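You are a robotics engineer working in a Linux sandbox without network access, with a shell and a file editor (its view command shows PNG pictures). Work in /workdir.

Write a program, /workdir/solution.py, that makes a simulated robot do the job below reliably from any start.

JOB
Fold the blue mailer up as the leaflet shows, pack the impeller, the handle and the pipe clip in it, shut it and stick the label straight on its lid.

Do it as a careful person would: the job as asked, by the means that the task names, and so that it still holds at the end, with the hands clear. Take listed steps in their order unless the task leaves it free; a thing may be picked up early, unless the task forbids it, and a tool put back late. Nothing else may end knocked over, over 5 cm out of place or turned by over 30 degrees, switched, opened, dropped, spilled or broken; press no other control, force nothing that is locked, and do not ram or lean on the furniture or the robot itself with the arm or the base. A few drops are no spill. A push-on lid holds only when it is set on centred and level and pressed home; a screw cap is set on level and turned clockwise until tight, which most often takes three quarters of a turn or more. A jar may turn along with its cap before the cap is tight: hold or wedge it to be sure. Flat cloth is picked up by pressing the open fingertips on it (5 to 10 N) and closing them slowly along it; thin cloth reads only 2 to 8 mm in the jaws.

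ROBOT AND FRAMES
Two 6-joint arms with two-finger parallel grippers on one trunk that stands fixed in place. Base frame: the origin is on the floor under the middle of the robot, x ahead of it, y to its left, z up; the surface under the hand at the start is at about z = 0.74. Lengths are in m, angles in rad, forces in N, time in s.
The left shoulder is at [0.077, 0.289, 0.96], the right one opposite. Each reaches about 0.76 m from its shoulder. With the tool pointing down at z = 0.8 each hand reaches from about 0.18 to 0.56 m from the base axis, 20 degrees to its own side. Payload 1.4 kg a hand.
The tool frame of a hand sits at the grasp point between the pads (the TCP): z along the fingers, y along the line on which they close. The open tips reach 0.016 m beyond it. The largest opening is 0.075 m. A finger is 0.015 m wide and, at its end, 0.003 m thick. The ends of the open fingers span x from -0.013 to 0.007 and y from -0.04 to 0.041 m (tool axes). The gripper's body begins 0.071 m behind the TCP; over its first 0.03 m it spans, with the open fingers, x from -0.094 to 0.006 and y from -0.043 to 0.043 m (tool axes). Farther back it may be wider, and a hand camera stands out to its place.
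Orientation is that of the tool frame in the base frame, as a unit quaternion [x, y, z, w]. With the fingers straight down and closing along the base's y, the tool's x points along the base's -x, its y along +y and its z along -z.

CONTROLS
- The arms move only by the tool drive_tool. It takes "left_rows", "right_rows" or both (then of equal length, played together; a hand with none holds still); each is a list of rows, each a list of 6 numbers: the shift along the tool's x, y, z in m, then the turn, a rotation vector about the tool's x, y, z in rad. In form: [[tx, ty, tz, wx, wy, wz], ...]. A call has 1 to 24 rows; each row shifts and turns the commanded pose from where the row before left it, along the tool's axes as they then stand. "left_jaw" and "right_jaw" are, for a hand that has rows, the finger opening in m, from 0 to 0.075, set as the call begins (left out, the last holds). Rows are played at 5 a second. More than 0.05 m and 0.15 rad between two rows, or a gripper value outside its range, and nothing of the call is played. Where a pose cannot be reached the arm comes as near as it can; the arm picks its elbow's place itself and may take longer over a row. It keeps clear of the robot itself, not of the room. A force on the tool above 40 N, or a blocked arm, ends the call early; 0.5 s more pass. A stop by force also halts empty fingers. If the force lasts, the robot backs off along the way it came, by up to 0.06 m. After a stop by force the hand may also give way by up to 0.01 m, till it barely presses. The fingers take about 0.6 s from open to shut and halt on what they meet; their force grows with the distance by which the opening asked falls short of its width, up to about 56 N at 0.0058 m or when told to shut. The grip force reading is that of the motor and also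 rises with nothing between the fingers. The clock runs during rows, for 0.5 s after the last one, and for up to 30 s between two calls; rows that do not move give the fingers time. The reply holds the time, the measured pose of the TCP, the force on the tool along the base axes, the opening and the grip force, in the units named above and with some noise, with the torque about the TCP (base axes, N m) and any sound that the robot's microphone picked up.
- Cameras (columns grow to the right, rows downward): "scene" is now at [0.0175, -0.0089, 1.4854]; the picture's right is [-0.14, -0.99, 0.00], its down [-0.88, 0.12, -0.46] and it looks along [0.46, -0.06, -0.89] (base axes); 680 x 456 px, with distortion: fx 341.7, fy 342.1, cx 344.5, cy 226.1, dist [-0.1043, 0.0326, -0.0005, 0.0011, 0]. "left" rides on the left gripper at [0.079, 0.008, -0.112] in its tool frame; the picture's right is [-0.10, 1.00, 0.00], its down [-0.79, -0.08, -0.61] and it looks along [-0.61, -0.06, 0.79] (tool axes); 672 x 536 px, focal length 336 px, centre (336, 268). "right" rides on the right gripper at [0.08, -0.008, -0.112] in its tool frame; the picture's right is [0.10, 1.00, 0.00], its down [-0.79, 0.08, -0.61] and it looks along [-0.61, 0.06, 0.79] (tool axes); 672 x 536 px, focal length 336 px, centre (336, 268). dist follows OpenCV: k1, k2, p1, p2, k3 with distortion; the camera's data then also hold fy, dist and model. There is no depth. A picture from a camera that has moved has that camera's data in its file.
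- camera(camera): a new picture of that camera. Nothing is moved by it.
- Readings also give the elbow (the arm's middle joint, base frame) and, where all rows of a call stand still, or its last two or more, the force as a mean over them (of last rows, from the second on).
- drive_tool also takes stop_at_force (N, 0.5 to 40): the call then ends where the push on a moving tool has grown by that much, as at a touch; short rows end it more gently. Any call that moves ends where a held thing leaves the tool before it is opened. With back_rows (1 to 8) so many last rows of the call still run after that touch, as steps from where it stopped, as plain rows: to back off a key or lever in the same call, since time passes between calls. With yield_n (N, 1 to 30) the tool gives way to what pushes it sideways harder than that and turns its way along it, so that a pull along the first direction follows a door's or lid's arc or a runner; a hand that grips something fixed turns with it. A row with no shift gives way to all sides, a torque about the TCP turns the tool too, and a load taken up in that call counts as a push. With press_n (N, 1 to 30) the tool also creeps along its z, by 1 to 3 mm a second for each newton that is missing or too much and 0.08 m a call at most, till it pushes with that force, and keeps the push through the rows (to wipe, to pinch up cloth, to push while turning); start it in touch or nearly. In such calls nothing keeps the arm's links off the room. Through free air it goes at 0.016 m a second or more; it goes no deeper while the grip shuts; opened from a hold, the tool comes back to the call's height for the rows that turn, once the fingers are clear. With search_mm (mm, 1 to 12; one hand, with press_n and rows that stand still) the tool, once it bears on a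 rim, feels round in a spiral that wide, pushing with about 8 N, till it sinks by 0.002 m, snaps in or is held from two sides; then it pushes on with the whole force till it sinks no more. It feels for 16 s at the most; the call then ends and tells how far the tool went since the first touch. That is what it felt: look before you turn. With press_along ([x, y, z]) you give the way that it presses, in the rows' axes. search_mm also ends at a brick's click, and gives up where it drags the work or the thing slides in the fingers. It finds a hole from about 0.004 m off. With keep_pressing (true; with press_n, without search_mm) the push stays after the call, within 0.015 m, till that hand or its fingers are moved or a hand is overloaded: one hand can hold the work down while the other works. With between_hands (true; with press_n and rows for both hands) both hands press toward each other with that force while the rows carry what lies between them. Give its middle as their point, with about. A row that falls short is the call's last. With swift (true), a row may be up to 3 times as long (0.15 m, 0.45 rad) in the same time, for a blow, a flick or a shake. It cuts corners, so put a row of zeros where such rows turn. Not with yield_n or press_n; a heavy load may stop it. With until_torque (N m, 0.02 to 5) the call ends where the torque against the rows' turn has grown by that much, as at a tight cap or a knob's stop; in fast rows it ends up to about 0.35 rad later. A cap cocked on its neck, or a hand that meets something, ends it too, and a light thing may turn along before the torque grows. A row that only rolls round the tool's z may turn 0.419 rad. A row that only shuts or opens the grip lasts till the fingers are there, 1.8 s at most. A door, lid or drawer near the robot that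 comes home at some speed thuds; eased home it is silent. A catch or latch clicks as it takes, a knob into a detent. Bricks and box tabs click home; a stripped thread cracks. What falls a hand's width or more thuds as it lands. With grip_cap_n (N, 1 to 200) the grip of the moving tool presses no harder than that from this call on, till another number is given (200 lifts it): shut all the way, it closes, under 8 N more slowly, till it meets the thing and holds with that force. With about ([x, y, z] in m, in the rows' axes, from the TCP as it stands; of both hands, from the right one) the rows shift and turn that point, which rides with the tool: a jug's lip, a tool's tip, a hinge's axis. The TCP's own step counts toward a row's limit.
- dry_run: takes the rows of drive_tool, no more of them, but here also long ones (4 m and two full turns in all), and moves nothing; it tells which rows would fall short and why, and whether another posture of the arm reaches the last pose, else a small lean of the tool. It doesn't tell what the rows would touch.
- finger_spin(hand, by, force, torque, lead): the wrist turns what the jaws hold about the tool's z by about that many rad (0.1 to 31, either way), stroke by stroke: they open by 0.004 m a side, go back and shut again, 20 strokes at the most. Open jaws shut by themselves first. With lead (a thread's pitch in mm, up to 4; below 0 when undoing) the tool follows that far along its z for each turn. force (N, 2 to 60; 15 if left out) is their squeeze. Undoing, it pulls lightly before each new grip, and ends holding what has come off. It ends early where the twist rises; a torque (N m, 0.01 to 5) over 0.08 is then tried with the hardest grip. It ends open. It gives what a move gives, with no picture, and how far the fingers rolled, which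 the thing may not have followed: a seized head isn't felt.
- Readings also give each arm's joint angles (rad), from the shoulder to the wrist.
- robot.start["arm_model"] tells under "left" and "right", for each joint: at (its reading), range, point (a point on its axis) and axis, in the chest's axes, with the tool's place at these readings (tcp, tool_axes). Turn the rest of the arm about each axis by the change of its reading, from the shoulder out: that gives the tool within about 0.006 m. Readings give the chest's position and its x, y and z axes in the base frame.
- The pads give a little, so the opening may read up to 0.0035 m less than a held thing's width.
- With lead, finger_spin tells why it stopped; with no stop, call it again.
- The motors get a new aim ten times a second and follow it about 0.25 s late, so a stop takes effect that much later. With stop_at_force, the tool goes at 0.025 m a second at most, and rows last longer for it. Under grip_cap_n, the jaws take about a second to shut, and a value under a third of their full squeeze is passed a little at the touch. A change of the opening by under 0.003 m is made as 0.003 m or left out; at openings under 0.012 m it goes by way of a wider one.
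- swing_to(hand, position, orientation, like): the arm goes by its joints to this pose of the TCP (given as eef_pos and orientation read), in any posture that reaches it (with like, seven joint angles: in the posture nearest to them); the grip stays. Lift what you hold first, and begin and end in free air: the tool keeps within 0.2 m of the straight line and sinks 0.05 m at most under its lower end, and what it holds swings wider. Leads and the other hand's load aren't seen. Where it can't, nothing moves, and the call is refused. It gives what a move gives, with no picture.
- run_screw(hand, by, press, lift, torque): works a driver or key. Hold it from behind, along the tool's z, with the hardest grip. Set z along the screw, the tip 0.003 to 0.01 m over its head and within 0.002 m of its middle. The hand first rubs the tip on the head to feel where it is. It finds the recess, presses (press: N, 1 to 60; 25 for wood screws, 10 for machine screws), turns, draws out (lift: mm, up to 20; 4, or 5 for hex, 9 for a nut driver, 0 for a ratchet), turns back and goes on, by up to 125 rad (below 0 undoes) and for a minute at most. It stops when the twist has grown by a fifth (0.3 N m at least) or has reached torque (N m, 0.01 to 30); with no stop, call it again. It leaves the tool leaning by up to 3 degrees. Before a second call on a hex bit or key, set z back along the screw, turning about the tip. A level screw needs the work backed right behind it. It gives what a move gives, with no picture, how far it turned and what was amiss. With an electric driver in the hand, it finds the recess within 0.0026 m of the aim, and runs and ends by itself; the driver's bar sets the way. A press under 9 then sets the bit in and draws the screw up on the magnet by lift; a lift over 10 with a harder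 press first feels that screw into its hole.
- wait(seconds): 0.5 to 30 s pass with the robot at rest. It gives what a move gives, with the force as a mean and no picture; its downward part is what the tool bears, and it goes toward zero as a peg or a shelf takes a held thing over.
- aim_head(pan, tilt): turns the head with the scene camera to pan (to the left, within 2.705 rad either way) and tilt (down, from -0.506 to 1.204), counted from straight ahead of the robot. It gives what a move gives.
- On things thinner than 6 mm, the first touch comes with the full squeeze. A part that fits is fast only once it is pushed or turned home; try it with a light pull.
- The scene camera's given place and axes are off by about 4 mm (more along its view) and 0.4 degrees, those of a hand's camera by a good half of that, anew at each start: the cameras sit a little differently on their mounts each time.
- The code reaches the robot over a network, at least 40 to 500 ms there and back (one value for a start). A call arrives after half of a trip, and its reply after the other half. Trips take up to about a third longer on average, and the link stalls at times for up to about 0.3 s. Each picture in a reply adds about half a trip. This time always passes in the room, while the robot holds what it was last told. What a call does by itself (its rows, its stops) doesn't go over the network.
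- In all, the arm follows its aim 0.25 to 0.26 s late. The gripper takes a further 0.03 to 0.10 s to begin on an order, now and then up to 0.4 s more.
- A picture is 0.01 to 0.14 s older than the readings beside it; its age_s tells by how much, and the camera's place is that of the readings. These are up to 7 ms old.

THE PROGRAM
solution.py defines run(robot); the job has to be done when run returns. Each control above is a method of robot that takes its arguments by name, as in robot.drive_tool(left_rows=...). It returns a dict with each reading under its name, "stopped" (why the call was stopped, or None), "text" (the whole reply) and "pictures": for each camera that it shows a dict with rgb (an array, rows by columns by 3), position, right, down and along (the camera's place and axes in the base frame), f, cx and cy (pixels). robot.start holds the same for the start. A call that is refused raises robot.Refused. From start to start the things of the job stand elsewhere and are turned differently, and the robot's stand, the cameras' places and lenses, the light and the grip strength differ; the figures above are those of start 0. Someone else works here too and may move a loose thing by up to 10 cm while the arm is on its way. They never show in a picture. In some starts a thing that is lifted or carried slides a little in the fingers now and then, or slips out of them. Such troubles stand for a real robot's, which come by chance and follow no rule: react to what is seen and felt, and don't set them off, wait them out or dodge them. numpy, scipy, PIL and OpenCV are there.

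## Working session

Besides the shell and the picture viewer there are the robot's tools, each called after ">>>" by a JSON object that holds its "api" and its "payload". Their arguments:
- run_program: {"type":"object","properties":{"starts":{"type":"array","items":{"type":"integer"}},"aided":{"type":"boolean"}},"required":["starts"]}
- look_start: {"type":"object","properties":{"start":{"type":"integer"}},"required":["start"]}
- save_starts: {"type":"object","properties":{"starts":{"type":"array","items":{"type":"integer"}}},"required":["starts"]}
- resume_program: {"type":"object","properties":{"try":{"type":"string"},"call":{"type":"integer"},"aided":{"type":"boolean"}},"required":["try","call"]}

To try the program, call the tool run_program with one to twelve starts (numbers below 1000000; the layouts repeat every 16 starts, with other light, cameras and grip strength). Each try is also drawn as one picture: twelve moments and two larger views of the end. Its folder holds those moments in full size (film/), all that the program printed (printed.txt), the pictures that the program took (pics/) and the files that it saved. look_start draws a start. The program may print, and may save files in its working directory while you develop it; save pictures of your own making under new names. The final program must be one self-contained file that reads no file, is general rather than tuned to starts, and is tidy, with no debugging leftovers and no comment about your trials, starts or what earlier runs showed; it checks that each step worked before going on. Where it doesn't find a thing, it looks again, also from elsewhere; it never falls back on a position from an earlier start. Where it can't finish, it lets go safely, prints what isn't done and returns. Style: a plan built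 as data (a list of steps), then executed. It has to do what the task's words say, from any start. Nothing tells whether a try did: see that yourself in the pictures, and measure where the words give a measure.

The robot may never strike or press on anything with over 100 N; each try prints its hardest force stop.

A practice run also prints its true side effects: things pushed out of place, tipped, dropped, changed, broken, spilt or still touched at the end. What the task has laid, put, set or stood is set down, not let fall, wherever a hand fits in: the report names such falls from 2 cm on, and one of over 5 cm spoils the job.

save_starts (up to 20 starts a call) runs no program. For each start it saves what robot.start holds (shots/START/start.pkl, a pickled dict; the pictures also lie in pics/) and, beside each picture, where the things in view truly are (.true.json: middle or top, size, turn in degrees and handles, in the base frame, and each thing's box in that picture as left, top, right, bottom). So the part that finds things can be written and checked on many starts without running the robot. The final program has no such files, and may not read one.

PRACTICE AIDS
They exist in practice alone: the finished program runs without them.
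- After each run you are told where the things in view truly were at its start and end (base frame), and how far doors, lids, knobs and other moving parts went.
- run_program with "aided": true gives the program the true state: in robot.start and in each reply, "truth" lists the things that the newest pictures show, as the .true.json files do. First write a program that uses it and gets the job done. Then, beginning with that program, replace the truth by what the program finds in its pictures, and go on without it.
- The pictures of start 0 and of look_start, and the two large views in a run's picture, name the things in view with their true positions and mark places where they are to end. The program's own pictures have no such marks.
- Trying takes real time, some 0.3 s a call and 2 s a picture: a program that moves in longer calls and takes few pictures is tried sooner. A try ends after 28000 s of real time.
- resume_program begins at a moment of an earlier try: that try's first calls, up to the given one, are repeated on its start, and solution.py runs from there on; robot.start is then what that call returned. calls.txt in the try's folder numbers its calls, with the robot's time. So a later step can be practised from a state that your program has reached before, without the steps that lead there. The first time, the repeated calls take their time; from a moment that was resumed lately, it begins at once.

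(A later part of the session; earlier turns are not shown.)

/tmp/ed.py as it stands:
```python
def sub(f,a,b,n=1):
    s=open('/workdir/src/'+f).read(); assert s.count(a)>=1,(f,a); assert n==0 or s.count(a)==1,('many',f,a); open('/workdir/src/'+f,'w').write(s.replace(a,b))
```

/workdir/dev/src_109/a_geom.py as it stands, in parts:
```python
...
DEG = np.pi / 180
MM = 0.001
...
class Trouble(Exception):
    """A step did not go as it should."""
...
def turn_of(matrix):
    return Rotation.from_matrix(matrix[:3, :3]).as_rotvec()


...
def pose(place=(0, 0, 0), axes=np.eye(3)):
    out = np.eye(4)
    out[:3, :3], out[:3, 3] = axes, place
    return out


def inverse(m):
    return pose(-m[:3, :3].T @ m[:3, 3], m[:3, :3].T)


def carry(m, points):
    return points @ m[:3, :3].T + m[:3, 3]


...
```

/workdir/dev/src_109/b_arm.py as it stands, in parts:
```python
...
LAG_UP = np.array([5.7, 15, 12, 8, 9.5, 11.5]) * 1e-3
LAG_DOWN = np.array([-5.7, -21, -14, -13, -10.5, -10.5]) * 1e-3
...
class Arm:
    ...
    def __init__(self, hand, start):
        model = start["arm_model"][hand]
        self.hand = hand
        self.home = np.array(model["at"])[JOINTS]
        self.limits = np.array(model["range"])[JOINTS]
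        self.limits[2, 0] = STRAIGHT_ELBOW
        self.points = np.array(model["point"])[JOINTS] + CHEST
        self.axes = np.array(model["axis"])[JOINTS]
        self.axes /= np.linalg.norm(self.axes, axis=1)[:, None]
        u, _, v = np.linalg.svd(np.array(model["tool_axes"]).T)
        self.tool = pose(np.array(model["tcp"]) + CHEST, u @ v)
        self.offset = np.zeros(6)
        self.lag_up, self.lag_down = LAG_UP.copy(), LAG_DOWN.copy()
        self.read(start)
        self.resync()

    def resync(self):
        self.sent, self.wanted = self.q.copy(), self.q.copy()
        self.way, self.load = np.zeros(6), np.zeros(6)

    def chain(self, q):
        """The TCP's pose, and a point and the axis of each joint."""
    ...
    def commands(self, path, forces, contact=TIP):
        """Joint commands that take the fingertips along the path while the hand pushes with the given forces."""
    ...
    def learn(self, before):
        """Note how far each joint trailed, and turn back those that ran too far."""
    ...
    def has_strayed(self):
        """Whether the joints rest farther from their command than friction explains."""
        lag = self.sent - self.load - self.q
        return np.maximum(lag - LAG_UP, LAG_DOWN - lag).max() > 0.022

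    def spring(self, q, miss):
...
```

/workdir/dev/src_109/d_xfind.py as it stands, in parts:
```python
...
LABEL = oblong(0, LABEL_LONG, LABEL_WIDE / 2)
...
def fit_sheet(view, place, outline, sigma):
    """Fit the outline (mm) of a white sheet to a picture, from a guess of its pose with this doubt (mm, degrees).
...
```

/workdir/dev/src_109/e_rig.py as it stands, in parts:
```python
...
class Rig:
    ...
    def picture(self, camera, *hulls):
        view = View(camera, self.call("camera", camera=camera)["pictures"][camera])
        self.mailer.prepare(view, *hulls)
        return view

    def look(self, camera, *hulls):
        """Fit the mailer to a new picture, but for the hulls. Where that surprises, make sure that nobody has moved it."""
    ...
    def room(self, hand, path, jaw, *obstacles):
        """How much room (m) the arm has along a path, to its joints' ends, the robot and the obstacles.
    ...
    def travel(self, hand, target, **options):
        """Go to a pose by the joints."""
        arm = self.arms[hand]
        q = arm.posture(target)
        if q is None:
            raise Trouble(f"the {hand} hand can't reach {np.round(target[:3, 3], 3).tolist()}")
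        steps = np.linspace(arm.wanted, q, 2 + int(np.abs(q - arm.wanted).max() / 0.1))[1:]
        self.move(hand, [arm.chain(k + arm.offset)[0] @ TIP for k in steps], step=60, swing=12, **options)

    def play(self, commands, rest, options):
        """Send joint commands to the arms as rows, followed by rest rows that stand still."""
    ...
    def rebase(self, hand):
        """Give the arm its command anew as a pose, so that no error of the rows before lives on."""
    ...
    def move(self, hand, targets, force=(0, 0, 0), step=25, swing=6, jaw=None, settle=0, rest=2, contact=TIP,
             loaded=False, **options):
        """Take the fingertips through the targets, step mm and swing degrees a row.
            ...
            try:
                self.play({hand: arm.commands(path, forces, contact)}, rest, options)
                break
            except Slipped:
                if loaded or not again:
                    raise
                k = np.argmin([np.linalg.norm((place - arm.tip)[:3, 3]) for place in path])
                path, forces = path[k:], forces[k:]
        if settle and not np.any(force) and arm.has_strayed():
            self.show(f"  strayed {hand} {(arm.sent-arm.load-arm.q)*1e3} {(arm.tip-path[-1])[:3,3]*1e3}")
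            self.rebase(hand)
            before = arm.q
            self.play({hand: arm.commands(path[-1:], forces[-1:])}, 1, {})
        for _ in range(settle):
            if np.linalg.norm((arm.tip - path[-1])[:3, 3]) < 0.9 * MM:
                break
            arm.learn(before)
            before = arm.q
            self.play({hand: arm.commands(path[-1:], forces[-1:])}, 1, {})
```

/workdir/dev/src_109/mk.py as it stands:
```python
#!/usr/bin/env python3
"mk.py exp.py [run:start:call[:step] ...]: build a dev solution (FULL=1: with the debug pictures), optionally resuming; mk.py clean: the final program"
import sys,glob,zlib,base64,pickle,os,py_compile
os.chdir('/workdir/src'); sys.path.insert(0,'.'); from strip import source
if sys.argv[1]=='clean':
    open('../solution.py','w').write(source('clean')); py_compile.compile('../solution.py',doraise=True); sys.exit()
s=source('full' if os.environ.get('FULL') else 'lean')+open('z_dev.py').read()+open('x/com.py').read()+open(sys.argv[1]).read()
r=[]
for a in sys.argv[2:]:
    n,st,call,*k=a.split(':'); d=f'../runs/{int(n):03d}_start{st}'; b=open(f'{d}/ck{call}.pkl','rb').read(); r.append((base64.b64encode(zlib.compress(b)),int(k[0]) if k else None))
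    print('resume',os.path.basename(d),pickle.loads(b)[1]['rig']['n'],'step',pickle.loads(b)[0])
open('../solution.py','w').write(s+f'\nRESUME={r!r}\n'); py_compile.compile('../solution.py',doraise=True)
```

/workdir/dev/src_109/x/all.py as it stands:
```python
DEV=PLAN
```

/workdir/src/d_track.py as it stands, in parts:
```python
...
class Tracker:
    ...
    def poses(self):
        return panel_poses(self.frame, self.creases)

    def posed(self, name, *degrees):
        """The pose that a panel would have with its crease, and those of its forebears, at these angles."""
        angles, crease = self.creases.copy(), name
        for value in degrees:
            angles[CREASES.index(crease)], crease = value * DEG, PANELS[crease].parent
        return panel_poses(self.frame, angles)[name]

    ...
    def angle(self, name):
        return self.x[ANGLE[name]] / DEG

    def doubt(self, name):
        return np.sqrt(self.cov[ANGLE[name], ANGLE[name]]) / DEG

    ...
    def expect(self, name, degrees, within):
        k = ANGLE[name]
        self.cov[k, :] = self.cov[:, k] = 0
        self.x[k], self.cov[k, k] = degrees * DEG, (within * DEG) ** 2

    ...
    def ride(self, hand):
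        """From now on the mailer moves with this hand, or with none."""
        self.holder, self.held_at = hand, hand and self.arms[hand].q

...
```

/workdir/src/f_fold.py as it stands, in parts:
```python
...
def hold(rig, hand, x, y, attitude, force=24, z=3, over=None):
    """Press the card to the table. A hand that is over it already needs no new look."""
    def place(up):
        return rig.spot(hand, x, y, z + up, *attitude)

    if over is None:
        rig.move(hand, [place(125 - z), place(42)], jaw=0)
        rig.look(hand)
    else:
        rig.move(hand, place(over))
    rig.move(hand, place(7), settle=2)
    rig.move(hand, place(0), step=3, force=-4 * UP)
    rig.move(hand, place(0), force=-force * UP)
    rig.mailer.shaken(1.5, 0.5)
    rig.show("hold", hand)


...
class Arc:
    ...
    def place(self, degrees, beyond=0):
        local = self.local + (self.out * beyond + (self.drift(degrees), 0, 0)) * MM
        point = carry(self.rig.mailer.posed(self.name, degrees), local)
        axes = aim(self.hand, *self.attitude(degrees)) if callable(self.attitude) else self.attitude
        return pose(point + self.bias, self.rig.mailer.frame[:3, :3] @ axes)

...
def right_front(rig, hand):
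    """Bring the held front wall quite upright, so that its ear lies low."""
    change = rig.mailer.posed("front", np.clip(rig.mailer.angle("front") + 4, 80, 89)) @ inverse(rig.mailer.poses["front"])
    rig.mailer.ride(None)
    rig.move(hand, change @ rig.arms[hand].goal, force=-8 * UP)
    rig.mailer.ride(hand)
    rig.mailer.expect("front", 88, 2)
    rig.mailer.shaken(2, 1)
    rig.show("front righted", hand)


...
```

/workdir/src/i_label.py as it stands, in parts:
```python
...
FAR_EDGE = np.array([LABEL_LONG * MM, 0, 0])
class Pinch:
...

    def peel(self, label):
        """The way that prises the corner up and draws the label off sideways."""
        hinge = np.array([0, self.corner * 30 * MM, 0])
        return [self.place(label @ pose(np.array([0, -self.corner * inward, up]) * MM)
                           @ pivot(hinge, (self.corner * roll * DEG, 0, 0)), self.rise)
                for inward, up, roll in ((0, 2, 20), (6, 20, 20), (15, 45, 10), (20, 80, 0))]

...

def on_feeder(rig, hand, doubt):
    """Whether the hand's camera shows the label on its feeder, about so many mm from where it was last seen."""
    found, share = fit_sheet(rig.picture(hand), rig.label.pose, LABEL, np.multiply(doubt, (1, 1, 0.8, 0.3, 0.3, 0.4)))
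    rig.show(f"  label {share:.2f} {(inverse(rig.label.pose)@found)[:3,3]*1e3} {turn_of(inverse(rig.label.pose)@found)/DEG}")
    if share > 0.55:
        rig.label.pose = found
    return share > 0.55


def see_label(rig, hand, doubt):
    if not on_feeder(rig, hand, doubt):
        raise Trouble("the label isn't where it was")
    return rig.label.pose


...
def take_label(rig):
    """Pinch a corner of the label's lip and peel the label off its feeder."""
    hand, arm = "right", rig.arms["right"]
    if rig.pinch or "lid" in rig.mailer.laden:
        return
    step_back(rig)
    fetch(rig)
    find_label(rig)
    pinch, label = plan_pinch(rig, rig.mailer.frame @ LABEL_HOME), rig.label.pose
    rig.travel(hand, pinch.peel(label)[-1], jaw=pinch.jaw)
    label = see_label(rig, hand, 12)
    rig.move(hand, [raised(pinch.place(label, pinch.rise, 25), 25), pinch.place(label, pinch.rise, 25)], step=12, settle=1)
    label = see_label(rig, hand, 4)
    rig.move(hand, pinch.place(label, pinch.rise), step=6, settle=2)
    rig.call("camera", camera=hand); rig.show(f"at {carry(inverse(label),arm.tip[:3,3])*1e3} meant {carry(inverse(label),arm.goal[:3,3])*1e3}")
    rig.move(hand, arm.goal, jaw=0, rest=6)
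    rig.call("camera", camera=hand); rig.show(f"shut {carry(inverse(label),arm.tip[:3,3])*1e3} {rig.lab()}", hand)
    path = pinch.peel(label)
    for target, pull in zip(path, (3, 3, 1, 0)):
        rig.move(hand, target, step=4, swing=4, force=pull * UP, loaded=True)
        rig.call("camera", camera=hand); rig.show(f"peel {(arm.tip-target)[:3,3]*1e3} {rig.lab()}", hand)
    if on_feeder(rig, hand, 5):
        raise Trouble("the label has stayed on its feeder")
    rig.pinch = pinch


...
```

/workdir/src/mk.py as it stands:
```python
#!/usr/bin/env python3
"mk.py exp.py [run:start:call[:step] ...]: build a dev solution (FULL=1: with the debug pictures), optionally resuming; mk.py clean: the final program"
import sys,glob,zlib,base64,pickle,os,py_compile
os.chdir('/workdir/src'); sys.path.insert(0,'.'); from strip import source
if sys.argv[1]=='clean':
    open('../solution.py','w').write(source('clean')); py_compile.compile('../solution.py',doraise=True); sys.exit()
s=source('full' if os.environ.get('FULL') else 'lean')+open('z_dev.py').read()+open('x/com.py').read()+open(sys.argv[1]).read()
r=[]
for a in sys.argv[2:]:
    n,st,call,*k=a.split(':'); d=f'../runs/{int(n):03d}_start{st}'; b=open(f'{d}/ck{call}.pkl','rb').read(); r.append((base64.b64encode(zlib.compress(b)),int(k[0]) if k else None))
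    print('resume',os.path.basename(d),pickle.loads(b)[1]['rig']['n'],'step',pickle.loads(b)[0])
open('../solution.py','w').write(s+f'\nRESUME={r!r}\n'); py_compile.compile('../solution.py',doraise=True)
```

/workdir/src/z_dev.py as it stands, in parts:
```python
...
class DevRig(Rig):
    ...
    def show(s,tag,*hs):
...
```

```bash
cd /workdir/src; cp -r /workdir/src /workdir/dev/src_111; cat > /tmp/e1.py <<'E'
import sys; sys.path.insert(0,'/tmp')
from ed import sub
sub('f_fold.py','''    change = rig.mailer.posed("front", np.clip(rig.mailer.angle("front") + 4, 80, 89)) @ inverse(rig.mailer.poses["front"])
''','''    now = rig.mailer.angle("front")
    upright = np.clip(now + 4, 80, max(now, 89)) if rig.mailer.doubt("front") < 1 else now + 4
    change = rig.mailer.posed("front", upright) @ inverse(rig.mailer.poses["front"])
''')
sub('f_fold.py','''    rig.look(hand)
    rig.look("scene")
    rig.mailer.ride(hand)
    rig.show("held", hand)
''','''    for camera in (hand, "scene"):
        rig.look(camera)
        if rig.mailer.doubt("front") > 3.5:
            rig.mailer.expect("front", max(85, start), 3)
    rig.mailer.ride(hand)
    rig.show("held", hand)
''')
sub('e_rig.py','''        if settle and not np.any(force) and arm.has_strayed():
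            self.show(f"  strayed {hand} {(arm.sent-arm.load-arm.q)*1e3} {(arm.tip-path[-1])[:3,3]*1e3}")
            self.rebase(hand)
            before = arm.q
            self.play({hand: arm.commands(path[-1:], forces[-1:])}, 1, {})
        for _ in range(settle):
            if np.linalg.norm((arm.tip - path[-1])[:3, 3]) < 0.9 * MM:
                break
            arm.learn(before)
            before = arm.q
            self.play({hand: arm.commands(path[-1:], forces[-1:])}, 1, {})
''','''        self.trim(hand, path[-1], forces[-1], before, settle)
        if settle and not np.any(force) and arm.has_strayed():
            self.show(f"  strayed {hand} {(arm.sent-arm.load-arm.q)*1e3} {(arm.tip-path[-1])[:3,3]*1e3}")
            self.rebase(hand)
            before = arm.q
            self.play({hand: arm.commands(path[-1:], forces[-1:])}, 1, {})
            self.trim(hand, path[-1], forces[-1], before, 4)
            self.show(f"  trimmed {(arm.tip-path[-1])[:3,3]*1e3}")

    def trim(self, hand, target, force, before, times):
        """Correct the miss that is left after a move from the joint readings before."""
        arm = self.arms[hand]
        for _ in range(times):
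            if np.linalg.norm((arm.tip - target)[:3, 3]) < 0.9 * MM:
                break
            arm.learn(before)
            before = arm.q
            self.play({hand: arm.commands([target], [force])}, 1, {})
''')
sub('e_rig.py','''        arm = self.arms[hand]
        arm.resync()
        tool = arm.chain(arm.q)[0]
''','''        arm = self.arms[hand]
        arm.resync()
        arm.lag_up, arm.lag_down = LAG_UP, LAG_DOWN
        tool = arm.chain(arm.q)[0]
''')
sub('b_arm.py','''self.lag_up, self.lag_down = LAG_UP.copy(), LAG_DOWN.copy()''','''self.lag_up, self.lag_down = LAG_UP, LAG_DOWN''')
sub('b_arm.py','''        """Whether the joints rest farther from their command than friction explains."""
        lag = self.sent - self.load - self.q
        return np.maximum(lag - LAG_UP, LAG_DOWN - lag).max() > 0.022
''','''        """Whether the hand is off its goal, with joints that rest farther from their command than friction explains."""
        lag, miss = self.sent - self.load - self.q, inverse(self.goal) @ self.tip
        is_off = np.linalg.norm(miss[:3, 3]) > 2.5 * MM or np.linalg.norm(turn_of(miss)) > 3 * DEG
        return is_off and np.maximum(lag - LAG_UP, LAG_DOWN - lag).max() > 0.022
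''')
sub('i_label.py','''    def peel(self, label):''','''    def lookout(self, label):
        """A pose over the pinch from which the hand's camera sees the whole label."""
        axes = self.place(label, self.rise)[:3, :3]
        return pose(carry(label, FAR_EDGE / 2) + axes @ (0.005, 0.085 * np.sign(axes[2, 1]), -0.06), axes)

    def peel(self, label):''')
sub('i_label.py','''def on_feeder(rig, hand, doubt):
    """Whether the hand's camera shows the label on its feeder, about so many mm from where it was last seen."""
    found, share = fit_sheet(rig.picture(hand), rig.label.pose, LABEL, np.multiply(doubt, (1, 1, 0.8, 0.3, 0.3, 0.4)))
    rig.show(f"  label {share:.2f} {(inverse(rig.label.pose)@found)[:3,3]*1e3} {turn_of(inverse(rig.label.pose)@found)/DEG}")
    if share > 0.55:
        rig.label.pose = found
    return share > 0.55


def see_label(rig, hand, doubt):
    if not on_feeder(rig, hand, doubt):
        raise Trouble("the label isn't where it was")
    return rig.label.pose
''','''def on_feeder(rig, hand, doubt, least):
    """Whether the hand's camera shows the least share of the label's edge, about so many mm from where it was last seen."""
    found, share = fit_sheet(rig.picture(hand), rig.label.pose, LABEL, (doubt, doubt, 0.8 * doubt, 1.5, 1.5, 1 + doubt / 6))
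    rig.show(f"  label {share:.2f} {(inverse(rig.label.pose)@found)[:3,3]*1e3} {turn_of(inverse(rig.label.pose)@found)/DEG}")
    if share > least:
        rig.label.pose = found
    return share > least


def see_label(rig, hand, doubt):
    if not any(on_feeder(rig, hand, doubt * factor, least) for factor, least in ((1, 0.78), (1.8, 0.78), (1, 0.65))):
        raise Trouble("the label isn't where it was")
    return rig.label.pose
''')
sub('i_label.py','''    rig.travel(hand, pinch.peel(label)[-1], jaw=pinch.jaw)
''','''    is_free = rig.room(hand, [pinch.lookout(label)], pinch.jaw, partial(to_feeder, rig))[-1] > -0.004
    rig.show(f"lookout {is_free}")
    rig.travel(hand, pinch.lookout(label) if is_free else pinch.peel(label)[-1], jaw=pinch.jaw)
''')
sub('i_label.py','''    rig.move(hand, pinch.place(label, pinch.rise), step=6, settle=2)
''','''    rig.move(hand, pinch.place(label, pinch.rise), step=6, settle=4)
''')
sub('i_label.py','''    rig.move(hand, arm.goal, jaw=0, rest=6)
''','''    if np.linalg.norm((arm.tip - arm.goal)[:3, 3]) > 5 * MM:
        raise Trouble("the fingers don't get to the label's lip")
    rig.move(hand, arm.goal, jaw=0, rest=6)
''')
sub('i_label.py','''    path = pinch.peel(label)
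    for target, pull in zip(path, (3, 3, 1, 0)):
''','''    if arm.jaw > 2.5 * MM:
        raise Trouble("the fingers have shut on more than the label")
    for target, pull in zip(pinch.peel(label), (3, 3, 1, 0)):
''')
sub('i_label.py','''    if on_feeder(rig, hand, 5):
''','''        if np.linalg.norm((arm.tip - target)[:3, 3]) > 18 * MM:
            raise Trouble("the label doesn't come off its feeder")
    if on_feeder(rig, hand, 5, 0.55):
''')
E
python3 /tmp/e1.py; sed -n '/^def take_label/,/^def lay_label/p' i_label.py; grep -h "^peel\|^at \|^shut .*L\[\|^  label\|^pinch " /workdir/runs/11[01]_start*/log.txt | cut -c1-100 | head -150
```

```text
def take_label(rig):
    """Pinch a corner of the label's lip and peel the label off its feeder."""
    hand, arm = "right", rig.arms["right"]
    if rig.pinch or "lid" in rig.mailer.laden:
        return
    step_back(rig)
    fetch(rig)
    find_label(rig)
    pinch, label = plan_pinch(rig, rig.mailer.frame @ LABEL_HOME), rig.label.pose
    is_free = rig.room(hand, [pinch.lookout(label)], pinch.jaw, partial(to_feeder, rig))[-1] > -0.004
    rig.show(f"lookout {is_free}")
    rig.travel(hand, pinch.lookout(label) if is_free else pinch.peel(label)[-1], jaw=pinch.jaw)
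    label = see_label(rig, hand, 12)
    rig.move(hand, [raised(pinch.place(label, pinch.rise, 25), 25), pinch.place(label, pinch.rise, 25)], step=12, settle=1)
    label = see_label(rig, hand, 4)
    rig.move(hand, pinch.place(label, pinch.rise), step=6, settle=4)
    rig.call("camera", camera=hand); rig.show(f"at {carry(inverse(label),arm.tip[:3,3])*1e3} meant {carry(inverse(label),arm.goal[:3,3])*1e3}")
    if np.linalg.norm((arm.tip - arm.goal)[:3, 3]) > 5 * MM:
        raise Trouble("the fingers don't get to the label's lip")
    rig.move(hand, arm.goal, jaw=0, rest=6)
    rig.call("camera", camera=hand); rig.show(f"shut {carry(inverse(label),arm.tip[:3,3])*1e3} {rig.lab()}", hand)
    if arm.jaw > 2.5 * MM:
        raise Trouble("the fingers have shut on more than the label")
    for target, pull in zip(pinch.peel(label), (3, 3, 1, 0)):
        rig.move(hand, target, step=4, swing=4, force=pull * UP, loaded=True)
        rig.call("camera", camera=hand); rig.show(f"peel {(arm.tip-target)[:3,3]*1e3} {rig.lab()}", hand)
        if np.linalg.norm((arm.tip - target)[:3, 3]) > 18 * MM:
            raise Trouble("the label doesn't come off its feeder")
    if on_feeder(rig, hand, 5, 0.55):
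        raise Trouble("the label has stayed on its feeder")
    rig.pinch = pinch


def lay_label(rig):
pinch 7.5 corner 1 rise 30 30 z [8.7 5.  0. ] x [-5.   8.7 -0. ] #877 
  label 1.00 [-2.4  7.7  0.6] [ 0.8 -0.8 -0.5] #879 box(380,51,23) e(4,9,2) 
  label 0.95 [-0.4 -1.4 -0.4] [-0.1 -0.1  0. ] #882 
at [14.3 42.2  8.4] meant [14.7 42.   9. ] #885 
shut [14.7 42.5  9.4] L[-125. -323.   82.] yaw-15 t0 z[0.814, 0.83] f[0.426, -0.289, 0.777] #886 r:[
peel [ 0.1 -2.4 11.7] L[-125. -325.   91.] yaw-16 t15 z[0.815, 0.847] f[0.426, -0.29, 0.777] #887 r:
peel [-0.7  1.2  9. ] L[-126. -325.   99.] yaw-16 t17 z[0.816, 0.863] f[0.426, -0.29, 0.777] #888 r:
peel [0.1 0.7 3.2] L[-131. -337.  122.] yaw-18 t10 z[0.843, 0.88] f[0.426, -0.29, 0.777] #889 r:[-14
peel [-1.3  0.9 -2. ] L[-136. -344.  157.] yaw-19 t10 z[0.882, 0.912] f[0.426, -0.29, 0.777] #890 r:
  label 0.43 [13.3 -0.3  7.5] [-0.4  0.   0.6] #891 
pinch 7.2 corner -1 rise 30 30 z [ 9.7 -2.6  0. ] x [ 2.6  9.7 -0. ] #725 
  label 0.94 [-8.  -5.3  5.5] [-0.1 -0.2 -0.9] #727 
  label 0.91 [-1.7 -1.9  0.4] [-0.1  0.   0.3] #730 
at [ 16.6 -39.7   7.9] meant [ 14.7 -42.    9. ] #733 
shut [ 16.2 -41.5  10. ] L[ -84. -576.   83.] yaw8 t0 z[0.814, 0.831] f[0.618, -0.506, 0.777] #734 r
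peel [2.1 1.3 4.5] L[ -84. -573.   88.] yaw8 t0 z[0.814, 0.841] f[0.618, -0.506, 0.777] #735 r:[-115
peel [ 4.5 -1.6 17.2] L[ -83. -575.  104.] yaw7 t28 z[0.815, 0.873] f[0.618, -0.506, 0.777] #736 r:[
peel [ 1.7 -1.3  4.4] L[ -90. -565.  109.] yaw10 t36 z[0.815, 0.882] f[0.618, -0.506, 0.777] #737 r:
peel [1.1 1.3 1. ] L[ -95. -558.  142.] yaw14 t44 z[0.846, 0.917] f[0.618, -0.506, 0.777] #738 r:[-1
  label 0.03 [-1.   1.9 -1.6] [0.2 0.2 0.2] #739 
pinch 6.8 corner 1 rise 45 30 z [9.7 2.6 0. ] x [-2.6  9.7 -0. ] #735 
  label 1.00 [ 0.6 -2.1  3.1] [ 0.2 -0.2  0.1] #737 box(381,20,26) e(2,-3,1) 
  label 0.98 [-0.2 -0.9 -0.4] [ 0.1 -0.2  0. ] #740 
at [18.7 42.6 11.3] meant [18.3 42.  12. ] #743 
shut [19.1 42.2 11.1] L[-213. -351.   86.] yaw-29 t0 z[0.814, 0.837] f[0.381, -0.391, 0.777] #744 r:
peel [ 0.1 -1.4  4.4] L[-214. -353.   91.] yaw-29 t2 z[0.814, 0.848] f[0.381, -0.391, 0.777] #745 r:
peel [ 3.2 -0.2 10.7] L[-209. -354.  104.] yaw-26 t23 z[0.815, 0.872] f[0.381, -0.391, 0.777] #746 r
peel [2.1 1.6 4.2] L[-221. -360.  112.] yaw-30 t40 z[0.815, 0.888] f[0.381, -0.391, 0.777] #747 r:[-
peel [-0.3  1.4 -0.5] L[-232. -364.  140.] yaw-35 t45 z[0.844, 0.915] f[0.381, -0.391, 0.777] #748 r
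  label 0.05 [-3.2  2.  -2.3] [0.1 0.5 0.1] #749 
pinch 7.7 corner 1 rise 30 30 z [ 9.7 -2.6  0. ] x [-2.6 -9.7 -0. ] #686 
  label 1.00 [-6.4  1.4 -0.2] [ 0.2 -0.8 -1.7] #688 
  label 0.99 [-0.4 -0.7 -2.1] [ 0.2  0.1 -0.3] #691 
at [14.9 43.4  9.8] meant [14.7 42.   9. ] #694 
shut [15.2 42.1 10.6] L[-194. -388.   82.] yaw-62 t0 z[0.814, 0.83] f[0.413, -0.437, 0.777] #695 r:[
peel [ 1.2 -2.2  5.9] L[-196. -391.   88.] yaw-63 t1 z[0.814, 0.841] f[0.413, -0.437, 0.777] #696 r:
peel [ 4.1 -3.3 10.4] L[-197. -395.   99.] yaw-61 t21 z[0.815, 0.863] f[0.413, -0.437, 0.777] #697 r
peel [ 3.5 -0.4  6.8] L[-206. -391.  108.] yaw-65 t35 z[0.815, 0.882] f[0.413, -0.437, 0.777] #698 r
peel [3.5 0.9 3.9] L[-213. -387.  139.] yaw-69 t43 z[0.844, 0.914] f[0.413, -0.437, 0.777] #699 r:[-
  label 0.04 [-0.   1.5  1.7] [ 0.1 -0.2  0.1] #700 
pinch 9.0 corner 1 rise 30 30 z [10.  0.  0.] x [ 0. 10. -0.] #728 
  label 1.00 [-3.5 -0.8 -2.2] [ 0.2  0.2 -0.3] #730 
  label 0.96 [-0.2 -0.6 -0.7] [ 0.2 -0.1 -0. ] #733 
at [14.8 41.3 10.7] meant [14.7 42.   9. ] #736 
shut [14.1 41.1 10. ] L[ -15. -377.   83.] yaw-36 t0 z[0.814, 0.831] f[0.555, -0.323, 0.777] #737 r:
peel [-0.7 -1.5  4.5] L[ -16. -380.   88.] yaw-36 t0 z[0.814, 0.841] f[0.555, -0.323, 0.777] #738 r:
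peel [ 6.6  0.1 20.8] L[  -8. -382.  105.] yaw-34 t28 z[0.815, 0.875] f[0.555, -0.323, 0.777] #739 r
peel [ 3.4 -1.5  9.3] L[ -24. -388.  110.] yaw-40 t39 z[0.815, 0.886] f[0.555, -0.323, 0.777] #740 r
peel [-1.7 -2.6 -0.3] L[ -36. -390.  138.] yaw-43 t44 z[0.842, 0.913] f[0.555, -0.323, 0.777] #741 r
  label 0.09 [-0.1  6.  -0.1] [-0.4  0.   0.6] #742 
pinch 4.5 corner 1 rise 60 30 z [ 8.7 -5.   0. ] x [-5.  -8.7 -0. ] #730 
  label 1.00 [-1.7 -0.2  3.3] [-0.2  0.2 -0.7] #732 
  label 1.00 [-0.3 -0.3 -1. ] [-0.3 -0.2 -0.2] #735 
at [27.4 44.6 11.6] meant [24.3 42.  10.4] #738 
shut [25.8 43.5 11.4] L[-260. -309.   88.] yaw-33 t0 z[0.814, 0.842] f[0.31, -0.376, 0.777] #739 r:[
peel [ 1.2 -2.1  4.9] L[-261. -311.   93.] yaw-33 t1 z[0.814, 0.853] f[0.31, -0.376, 0.777] #740 r:[
peel [ 2.1 -4.2  5.1] L[-259. -317.  103.] yaw-28 t22 z[0.815, 0.87] f[0.31, -0.376, 0.777] #741 r:[
peel [-3.2 -5.2  1.9] L[-275. -321.  112.] yaw-30 t44 z[0.815, 0.889] f[0.31, -0.376, 0.777] #742 r:
peel [-4.3 -4.1 -1.6] L[-287. -319.  136.] yaw-38 t67 z[0.834, 0.919] f[0.31, -0.376, 0.777] #743 r:
  label 0.03 [ 0.   0.2 -0. ] [ 0.  -0.  -0.1] #744 
pinch 5.4 corner -1 rise 30 30 z [ 9.7 -2.6  0. ] x [ 2.6  9.7 -0. ] #779 
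  label 0.70 [ -2.7 -22.1  -6.3] [ 7.7 -4.   3.2] #781 
  label 0.79 [ 5.9  4.6 -4.4] [-2.3  0.9  1.7] #784 
at [ 16.1 -45.8  21.3] meant [ 14.7 -42.    9. ] #789 
shut [ 16.2 -40.6  14.8] L[ -62. -581.   79.] yaw10 t0 z[0.814, 0.824] f[0.618, -0.506, 0.777] #790 
peel [-1.9  4.7 -4.1] L[ -62. -581.   80.] yaw10 t0 z[0.814, 0.826] f[0.618, -0.506, 0.777] #791 r:[
peel [  1.9  -2.3 -14.1] L[ -63. -579.   81.] yaw9 t0 z[0.814, 0.827] f[0.616, -0.506, 0.777] #792 r
peel [-11.3   0.5 -37.5] L[ -69. -568.   84.] yaw2 t1 z[0.816, 0.831] f[0.608, -0.503, 0.779] #793 r
peel [ -7.5   4.9 -57.2] L[ -61. -565.   92.] yaw1 t8 z[0.821, 0.842] f[0.61, -0.5, 0.785] #794 r:[ 
  label 0.42 [ 5.2 -0.8 10. ] [-0.1 -1.8 -1.6] #795 
pinch 6.8 corner 1 rise 45 30 z [9.7 2.6 0. ] x [-2.6  9.7 -0. ] #714 
  label 1.00 [-0.2 -3.7  4.4] [-0.1 -0.2 -0.5] #716 box(377,18,26) e(4,-3,-0) 
  label 1.00 [-0.3  0.2 -0.7] [0.2 0.1 0.4] #719 
at [18.3 42.4 11.9] meant [18.3 42.  12. ] #721 
shut [18.3 42.4 11.5] L[-209. -351.   86.] yaw-29 t0 z[0.814, 0.837] f[0.381, -0.391, 0.777] #722 r:
peel [-0.3 -1.7  3.4] L[-210. -353.   91.] yaw-29 t0 z[0.814, 0.847] f[0.381, -0.391, 0.777] #723 r:
peel [ 5.  -0.7 12.2] L[-203. -355.  104.] yaw-26 t24 z[0.815, 0.873] f[0.381, -0.391, 0.777] #724 r
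peel [ 3.  -0.3  7.3] L[-216. -362.  113.] yaw-30 t43 z[0.815, 0.891] f[0.381, -0.391, 0.777] #725 r
peel [ 1.4 -0.6  4.2] L[-228. -365.  144.] yaw-35 t54 z[0.845, 0.923] f[0.381, -0.391, 0.777] #726 r
  label 0.20 [5.4 7.2 2.9] [ 0.1 -0.7  0.4] #727 
pinch 9.0 corner 1 rise 30 30 z [10.  0.  0.] x [ 0. 10. -0.] #752 
  label 1.00 [-3.1 -4.2  3.4] [ 0.1 -0.9 -0.1] #754 
  label 0.95 [-1.1  2.   0.7] [-0.1  0.6  0.3] #757 
at [14.1 43.7  9. ] meant [14.7 42.   9. ] #760 
shut [12.4 44.6  9.7] L[ -98. -382.   82.] yaw6 t0 z[0.814, 0.831] f[0.494, -0.352, 0.777] #761 r:[-
peel [-2.3 -0.   6.3] L[ -97. -383.   88.] yaw6 t0 z[0.814, 0.842] f[0.494, -0.352, 0.777] #762 r:[-
peel [-1.2 -0.5  9.2] L[ -97. -386.   98.] yaw5 t36 z[0.814, 0.862] f[0.494, -0.352, 0.777] #763 r:[
peel [2.2 1.3 4.8] L[ -97. -395.  108.] yaw4 t36 z[0.815, 0.881] f[0.494, -0.352, 0.777] #764 r:[-13
peel [ 2.2 -0.9  0.8] L[-104. -405.  139.] yaw0 t43 z[0.845, 0.914] f[0.494, -0.352, 0.777] #765 r:[
  label 0.13 [-0.   8.4 -3.6] [ 0.3  0.2 -0.4] #766 
pinch 7.5 corner 1 rise 30 30 z [ 9.7 -2.6  0. ] x [-2.6 -9.7 -0. ] #703 
  label 0.99 [-9.3 -3.9 -0.5] [-0.4  0.1 -1.5] #705 box(381,19,27) e(1,0,1) 
  label 0.95 [ 0.8 -0.5 -0.3] [ 0.  -0.  -0.5] #708 
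at [15.2 43.6 10.5] meant [14.7 42.   9. ] #711 
shut [15.3 43.2 10.2] L[-197. -388.   82.] yaw-62 t0 z[0.814, 0.831] f[0.413, -0.437, 0.777] #712 r:
peel [ 1.6 -0.4  4.6] L[-198. -391.   88.] yaw-62 t0 z[0.814, 0.841] f[0.413, -0.437, 0.777] #713 r:
peel [ 1.4 -1.   5.8] L[-201. -392.   97.] yaw-63 t35 z[0.814, 0.86] f[0.413, -0.437, 0.777] #714 r:
peel [-0.1 -2.2  3.3] L[-213. -392.  107.] yaw-65 t35 z[0.814, 0.88] f[0.413, -0.437, 0.777] #715 r:
peel [-1.3 -1.5  0. ] L[-221. -388.  138.] yaw-69 t44 z[0.842, 0.913] f[0.413, -0.437, 0.777] #716 r
  label 0.04 [-0.   0.6 -0.6] [-0.   0.1 -0. ] #717 
pinch 9.0 corner 1 rise 30 30 z [10.  0.  0.] x [ 0. 10. -0.] #720 
  label 1.00 [-2.5 -1.9  0.5] [ 0.2 -0.8 -0.5] #722 box(375,30,31) e(7,-4,-1) 
  label 0.95 [-2.4 -0.1  0.2] [-0.1  0.3 -0. ] #725 
at [13.  44.5  8. ] meant [14.7 42.   9. ] #728 
shut [14.6 44.  10.2] L[-112. -385.   83.] yaw-8 t0 z[0.814, 0.831] f[0.51, -0.344, 0.777] #729 r:[-
peel [-0.5  0.9  7.3] L[-112. -386.   88.] yaw-8 t2 z[0.814, 0.842] f[0.51, -0.344, 0.777] #730 r:[-
peel [ 0.4 -0.6 10.5] L[-112. -391.   99.] yaw-8 t42 z[0.814, 0.863] f[0.51, -0.344, 0.777] #731 r:[
peel [ 4.7 -3.5  9. ] L[-121. -405.  109.] yaw-12 t40 z[0.813, 0.885] f[0.51, -0.344, 0.777] #732 r:
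peel [ 2.5 -4.3  4.4] L[-130. -412.  143.] yaw-15 t43 z[0.848, 0.918] f[0.51, -0.344, 0.777] #733 r:
  label 0.07 [-0.3  8.4 -2.8] [0.1 0.3 1.4] #734 
pinch 6.0 corner 1 rise 60 30 z [10.  0.  0.] x [ 0. 10. -0.] #781 
  label 1.00 [-5.9 -1.6  7. ] [-0.3  0.3 -1.6] #783 
  label 1.00 [-1.1 -0.8 -1.3] [-0.1 -0.4 -0. ] #786 
at [24.2 41.8 10.1] meant [24.3 42.  10.4] #788 
shut [22.2 42.1 16.4] L[-309. -456.   88.] yaw-4 t0 z[0.814, 0.842] f[0.363, -0.502, 0.777] #789 r:[
peel [-2.2 -1.3  9.2] L[-309. -456.   93.] yaw-4 t0 z[0.814, 0.852] f[0.363, -0.502, 0.777] #790 r:[
peel [-2.   1.2  7. ] L[-309. -458.  100.] yaw-4 t25 z[0.814, 0.866] f[0.363, -0.502, 0.777] #791 r:
peel [-0.1  0.8  1.3] L[-310. -468.  109.] yaw-1 t37 z[0.815, 0.884] f[0.363, -0.502, 0.777] #792 r:
peel [0.5 0.7 0.6] L[-328. -472.  133.] yaw-8 t66 z[0.83, 0.916] f[0.363, -0.502, 0.777] #793 r:[-33
  label 0.03 [-0.   0.7 -0.3] [0.  0.  0.1] #794 
pinch 8.8 corner 1 rise 30 30 z [10.  0.  0.] x [  0. -10.  -0.] #729 
  label 1.00 [-3.2 -4.2 -1.5] [ 0.6 -0.3 -0.3] #731 
  label 1.00 [-0.4 -0.2 -0.3] [ 0.1  0.1 -0.6] #734 
at [15.4 41.6  9.8] meant [14.7 42.   9. ] #737 
shut [14.  41.5 11.9] L[-133. -316.   82.] yaw-47 t0 z[0.814, 0.83] f[0.435, -0.249, 0.777] #738 r:[
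peel [-0.7 -0.8  4.5] L[-134. -319.   88.] yaw-47 t1 z[0.814, 0.842] f[0.435, -0.249, 0.777] #739 r:
peel [ 6.5  2.8 13.3] L[-128. -320.  102.] yaw-46 t25 z[0.815, 0.868] f[0.435, -0.249, 0.777] #740 r
peel [ 1.  -1.6  4.2] L[-145. -324.  108.] yaw-50 t35 z[0.815, 0.881] f[0.435, -0.249, 0.777] #741 r
peel [-0.7 -3.9  0.6] L[-156. -326.  138.] yaw-54 t44 z[0.842, 0.913] f[0.435, -0.249, 0.777] #742 r
  label 0.05 [-0.  -6.8  0.9] [ 0.1 -0.1  0.8] #743 
pinch 9.0 corner 1 rise 30 30 z [10.  0.  0.] x [ 0. 10. -0.] #754 
  label 1.00 [-2.1 -2.7  4.6] [-0.2 -1.  -1.4] #756 
  label 0.95 [-1.   0.7  0.1] [-0.   0.2  0.2] #759 
at [14.  42.3  9.2] meant [14.7 42.   9. ] #761 
shut [13.6 42.3  8.8] L[-117. -468.   82.] yaw11 t0 z[0.814, 0.831] f[0.513, -0.436, 0.777] #762 r:[
peel [ 0.3 -2.6 12.4] L[-116. -470.   92.] yaw11 t14 z[0.814, 0.849] f[0.513, -0.436, 0.777] #763 r:
peel [ 2.2 -3.7 12.4] L[-115. -475.  100.] yaw10 t32 z[0.815, 0.866] f[0.513, -0.436, 0.777] #764 r:
peel [ 0.1 -3.4  5.5] L[-122. -483.  109.] yaw8 t37 z[0.815, 0.883] f[0.513, -0.436, 0.777] #765 r:[
peel [-2.4 -3.9  1.6] L[-129. -490.  141.] yaw4 t43 z[0.845, 0.916] f[0.513, -0.436, 0.777] #766 r:[
  label 0.15 [-0.1  9.  -3.3] [ 0.2  0.1 -0.2] #767 
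pinch 9.0 corner 1 rise 30 30 z [10.  0.  0.] x [ 0. 10. -0.] #798 
  label 0.99 [-0.1 -0.1  0.6] [ 0.  -0.3  0.9] #800 
  label 0.82 [-2.7 -1.   0.6] [-0.2  0.1 -0.4] #803 
at [14.3 42.9  9.3] meant [14.7 42.   9. ] #806 
shut [14.1 44.4  9.9] L[ -52. -444.   82.] yaw-19 t0 z[0.814, 0.831] f[0.573, -0.4, 0.777] #807 r:[ 
peel [-0.5  1.8  5.4] L[ -52. -445.   88.] yaw-19 t1 z[0.814, 0.842] f[0.573, -0.4, 0.777] #808 r:[ 
peel [-0.3  2.7  5.5] L[ -53. -447.   97.] yaw-19 t31 z[0.814, 0.859] f[0.573, -0.4, 0.777] #809 r:[
peel [ 4.  -1.4  7.1] L[ -60. -459.  109.] yaw-22 t38 z[0.814, 0.884] f[0.573, -0.4, 0.777] #810 r:[
peel [ 0.  -1.2  0.6] L[ -72. -462.  140.] yaw-26 t43 z[0.845, 0.915] f[0.573, -0.4, 0.777] #811 r:[
  label 0.13 [-1.2  0.7 -0.5] [ 0.2  0.1 -0.6] #812 
```

```bash
cd /workdir/src; cat > /tmp/e2.py <<'E'
import sys; sys.path.insert(0,'/tmp')
from ed import sub
sub('i_label.py','''        if np.linalg.norm((arm.tip - target)[:3, 3]) > 18 * MM:
''','''        if (target - arm.tip)[2, 3] > 11 * MM:
''')
sub('i_label.py','on_feeder(rig, hand, 5, 0.55)','on_feeder(rig, hand, 5, 0.65)')
E
python3 /tmp/e2.py; ./mk.py x/all.py; for n in 3 2 8 11; do (mkdir -p /tmp/mk$n; python3 mock.py $n > /tmp/mk$n/out.txt 2>&1; grep -h "^lookout\|^pinch \|EXC\|END\|Trouble\|near\|hit" /tmp/mk$n/out.txt | head -20) ; done; cat mock.py | head -120
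```

```text
"kinematic stand-in for the robot: catches exceptions, unreachable poses and keep-clear hits. usage: mock.py start"
import sys,os,pickle,json,glob,io,contextlib
sys.path[:0]=['/workdir','/workdir/dev']; os.chdir('/workdir/dev'); import geo
os.makedirs('/tmp/mock',exist_ok=True); os.chdir('/tmp/mock')
import solution as S, numpy as np
S.MOCK=True
import g2; os.chdir('/tmp/mock')
S.fit_sheet=lambda v,p,o,s:(p,float(v.name=="left" or M0.jaw["right"]>0.005))
def _reloc(t,*a):
    if t.x[:2].any(): return 1
    m=M0.rig.truth['blue mailer']; t.x[:3]=*m['centre'][:2],((m['yaw']+270)%360-180)*S.DEG; return 1
S.Tracker.relocate=_reloc; S.Tracker.agreement=lambda t,v:1
S.Tracker.update=lambda t,v:(np.arange(200),np.ones(200,bool))
def _search(t,v,c,r,least=0):
    if t.pose is None: T=M0.rig.truth[t.name]; lab=t.name=='label'; t.pose=S.pose(T['centre'],S.about('z',T['yaw']+90*lab))@S.pose((-0.0455*lab,0,0))
    t.score=1; M0.was[t.name]=S.on_table(t); return True
S.Thing.search=_search
_sd=S.set_down
def set_down(rig,end):
    part=rig.parts[rig.last]; part.pose=end@S.inverse(M0.at)@M0.was[part.name]; _sd(rig,end)
S.set_down=set_down
S.Tracker.surprise=lambda t,v:(-1,0,0)
S.Tracker.find=lambda t,v,n,lo,hi:(t.expect(n,t.angle(n),0.5),99)[1]
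class Mock:
    class Refused(Exception): pass
    def __init__(s,n):
        s.start=pickle.load(open(f'/workdir/shots/{n}/start.pkl','rb')); t={}
        for f in glob.glob(f'/workdir/shots/{n}/pics/*.true.json'):
            j=json.load(open(f)); t.update({x['name']:x for x in(j if isinstance(j,list) else j['things'])})
        s.start['truth']=list(t.values()); s.said=set()
        s.X={h:S.inverse(S.Arm(h,s.start).chain(S.Arm(h,s.start).q)[0])@S.View(h,s.start['pictures'][h]).told for h in S.HANDS}
    def attach(s,rig):
        s.rig=rig; rig.seed=False; s.q={h:a.q for h,a in rig.arms.items()}; s.jaw={h:a.jaw for h,a in rig.arms.items()}
        cm=S.Arm.commands
        def commands(arm,path,forces,*x):
            q=arm.wanted; out=cm(arm,path,forces,*x); o=rig.arms[S.OTHER[arm.hand]]; B=geo.full(o.hand,o.goal,o.wanted,o.jaw)
            for M,qc in list(zip(path,out))[::2]+[(path[-1],out[-1])]:
                C=geo.full(arm.hand,arm.chain(qc)[0]@S.TIP,qc,arm.jaw); Bc=geo.full(o.hand,o.chain(o.sent)[0]@S.TIP,o.sent,o.jaw)
                q=arm.solve(M,q); M0=M; M=arm.chain(q+arm.offset)[0]@S.TIP; bent=np.linalg.norm(S.turn_of(M0[:3,:3].T@M[:3,:3]))/S.DEG; A=geo.full(arm.hand,M,q,arm.jaw); l=geo.hand(arm.hand,arm.jaw)[1]; n=len(l)
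                fr=rig.mailer.poses; hc=g2.handclear(arm.hand,M,s.jaw[arm.hand] if s.nj is None else s.nj,fr); hc.pop('plate'); hc.pop('table'); hc.update({'L'+k:d.min() for k,d in g2.pd(fr,A[n:]).items()})
                for k,v,lim in(*[(k,v,0.003) for k,v in hc.items()],('cplate',geo.plate(C[:n,:3]).min(),0.010),('clink',(geo.plate(C[n:,:3])-C[n:,3]).min(),0.018),('carm',geo.armarm(C[::2],Bc[::2]),0.015),('plate',geo.plate(A[:n,:3]).min(),0.008),('arm',geo.armarm(A[::2],B[::2]),0.015),('feeder',(S.to_feeder(rig,A[:,:3])-A[:,3]).min() if rig.label.pose is not None and rig.step!='take_label' else 1,0.012),('table',A[:n][l>1,2].min()-0.74,0.008),('bent',-bent/1000,-0.001)):
                    if v<lim: s.warn(rig,arm.hand,k,v,M)
            return out
        S.Arm.commands=commands; mv=S.Rig.move
        def move(r,h,*a,**k):
            s.nj=k['jaw']/1000 if k.get('jaw') is not None else None; return mv(r,h,*a,**k)
        S.Rig.move=move
    nj=None; W={}; was={}
    def warn(s,rig,h,k,v,M):
        key=(rig.stage,h,k); p=S.carry(S.inverse(rig.mailer.frame),M[:3,3])*1e3; w=s.W.setdefault(key,[9,None,rig.n,rig.n]); w[3]=rig.n
        if v<w[0]: w[:2]=v,p
    def reply(s):
        r=dict(stopped=None,text='',t=0)
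        for h,a in s.rig.arms.items():
            q=np.zeros(7); q[S.JOINTS]=s.q[h]; r.update({h+'_joint angles':q,h+'_eef_pos':a.chain(s.q[h])[0][:3,3],h+'_force':[0,0,0],h+'_gripper_width':0.009 if abs(s.jaw[h]-0.007)<1e-6 else max(s.jaw[h],0.002),h+'_grasp_force':33})
        return r
    def drive_tool(s,**k):
        for h in S.HANDS:
            if h+'_rows' in k:
                R=np.array(k[h+'_rows']); assert len(R)<=24 and np.linalg.norm(R[:,:3],axis=1).max()<0.05 and np.linalg.norm(R[:,3:],axis=1).max()<0.15
                s.q[h]=s.rig.arms[h].wanted; s.jaw[h]=k.get(h+'_jaw',s.jaw[h])
        if k.get('grip_cap_n')==32: s.jaw['left' if 'left_jaw' in k else 'right']=0.0086
        if k.get('grip_cap_n')==22:
            s.at=s.rig.arms['left'].goal; s.jaw['left']=S.HANDLING[s.rig.last].width/1e3
        r=s.reply()
        if abs(k.get('left_jaw',0)-0.013)<1e-9 or abs(k.get('right_jaw',0)-0.013)<1e-9: r['text']='heard: click, click'
        return r
    def swing_to(s,**k): return s.reply()
    def wait(s,seconds): return s.reply()
    def aim_head(s,pan,tilt): return s.reply()
    def camera(s,camera):
        p=dict(s.start['pictures'][camera]); p['rgb']=p['rgb']*0+120
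        if camera in S.HANDS:
            M=s.rig.arms[camera].chain(s.q[camera])[0]@s.X[camera]; p.update(position=M[:3,3],right=M[:3,0],down=M[:3,1],along=M[:3,2])
        return dict(stopped=None,text='',pictures={camera:p})
o=io.StringIO()
M0=Mock(int(sys.argv[1]))
with contextlib.redirect_stdout(o): S.run(M0)
for l in o.getvalue().split('\n'):
    if l.startswith(('EXC','stroke')) or len(sys.argv)>2: print(l)
    elif l.startswith('=='):
        k=int(l.split()[1]); w=[f"{h[0]}:{n} {v[0]*1e3:.0f}@{v[2]}-{v[3]}({v[1][0]:.0f},{v[1][1]:.0f},{v[1][2]:.0f})" for (st,h,n),v in Mock.W.items() if st==k and(len(sys.argv)<2 or os.environ.get('ALL') or n in('cplate','clink','carm','plate','arm','bent','table','feeder'))]
        if w or os.environ.get('V'): print(l.split(' t=')[0][:50],*w)
```

```bash
cd /workdir/src; for n in 3 2 8 11; do echo "-- $n"; cat /tmp/mk$n/out.txt | cut -c1-250; done; for n in 3 2 8 11 0 6; do python3 mock.py $n v 2>&1 | grep "^lookout\|^pinch \|EXC\|END" | cut -c1-120; done
```

```text
-- 3
stroke left 8 [ 30. 200.   3.] [ 0.9 -1.4 -9.9] to [325.  20.] 0 #56 
stroke right 8 [  30. -200.    3.] [ 0.9  1.4 -9.9] to [325.  20.] 0 #60 
stroke left 8 [ 30. 200.   3.] [ 0.9 -1.4 -9.9] to [420.  75.] 0 #163 
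stroke right 8 [  30. -200.    3.] [ 0.9  1.4 -9.9] to [420.  75.] 0 #167 
== 43 fold_tuck right @440 r:bent -6@444-444(32,-48,176)
-- 2
stroke right 9 [30.  0.  3.] [ 2.6  0.  -9.7] to [355.5  70.7] -62 #55 
stroke left 3 [ 69. 205.   0.] [ 5.   0.  -8.7] to [262.9 102.5] -23 #70 
stroke left 3 [256.  -89.6   0. ] [ 5.   0.  -8.7] to [269.  133.2] 0 #86 
stroke left 8 [ 30. 200.   3.] [ 0.1 -1.6 -9.9] to [325.  20.] 0 #99 
stroke right 8 [  30. -200.    3.] [ 0.1  1.6 -9.9] to [325.  20.] 0 #103 
stroke left 8 [ 30. 200.   3.] [ 0.9 -1.4 -9.9] to [420.  75.] 0 #203 
stroke right 8 [  30. -200.    3.] [ 0.9  1.4 -9.9] to [420.  75.] 0 #207 
== 43 fold_tuck right @482 r:bent -6@486-486(32,-48,176)
== 55 lay_label @603 l:carm 9@616-616(28,5,70) r:carm 9@617-618(-18,25,95)
-- 8
== 4 step_back @52 l:bent -3@52-52(401,503,160)
stroke left 8 [ 30. 200.   3.] [ 0.9 -1.4 -9.9] to [325.  20.] 0 #56 
stroke right 8 [  30. -200.    3.] [ 0.9  1.4 -9.9] to [325.  20.] 0 #60 
stroke left 8 [ 30. 200.   3.] [ 0.9 -1.4 -9.9] to [420.  75.] 0 #164 
stroke right 8 [  30. -200.    3.] [ 0.9  1.4 -9.9] to [420.  75.] 0 #168 
== 43 fold_tuck right @443 r:bent -6@447-447(32,-48,176)
-- 11
== 4 step_back @37 l:bent -3@37-37(230,404,160)
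== 5 lay_out @41 r:bent -2@49-49(254,-85,160)
stroke right 3 [256.  -89.6   0. ] [ 2.6  0.  -9.7] to [256.8  53.1] -0 #41 
stroke left 8 [ 30. 200.   3.] [ 0.1 -1.6 -9.9] to [325.   23.4] 0 #52 
stroke right 8 [  30. -200.    3.] [ 0.1  1.6 -9.9] to [325.   23.4] 0 #56 
stroke left 8 [ 30. 200.   3.] [ 0.9 -1.4 -9.9] to [420.  75.] 0 #153 
stroke right 8 [  30. -200.    3.] [ 0.9  1.4 -9.9] to [420.  75.] 0 #157 
== 43 fold_tuck right @432 r:bent -6@436-436(32,-48,176)
== 55 lay_label @553 l:carm 10@566-566(28,5,70) r:carm 10@567-568(-18,25,95)
pinch 7.2 corner -1 rise 30 30 z [ 9.7 -2.6  0. ] x [ 2.6  9.7 -0. ] #550 
lookout True #550 
END 56 621
pinch -0.0 corner 1 rise 60 45 z [ 7.1 -7.1  0. ] x [-7.1 -7.1 -0. ] #592 
lookout True #592 
END 56 663
pinch 7.5 corner 1 rise 45 30 z [10.  0.  0.] x [ 0. 10. -0.] #553 
lookout True #553 
END 56 624
pinch -2.2 corner 1 rise 60 45 z [ 7.1 -7.1  0. ] x [-7.1 -7.1 -0. ] #542 
lookout True #542 
END 56 613
pinch 9.0 corner 1 rise 30 30 z [10.  0.  0.] x [ 0. 10. -0.] #548 
lookout True #548 
END 56 619
pinch 8.2 corner 1 rise 30 30 z [ 9.7 -2.6  0. ] x [-2.6 -9.7 -0. ] #543 
lookout True #543 
END 56 614
```

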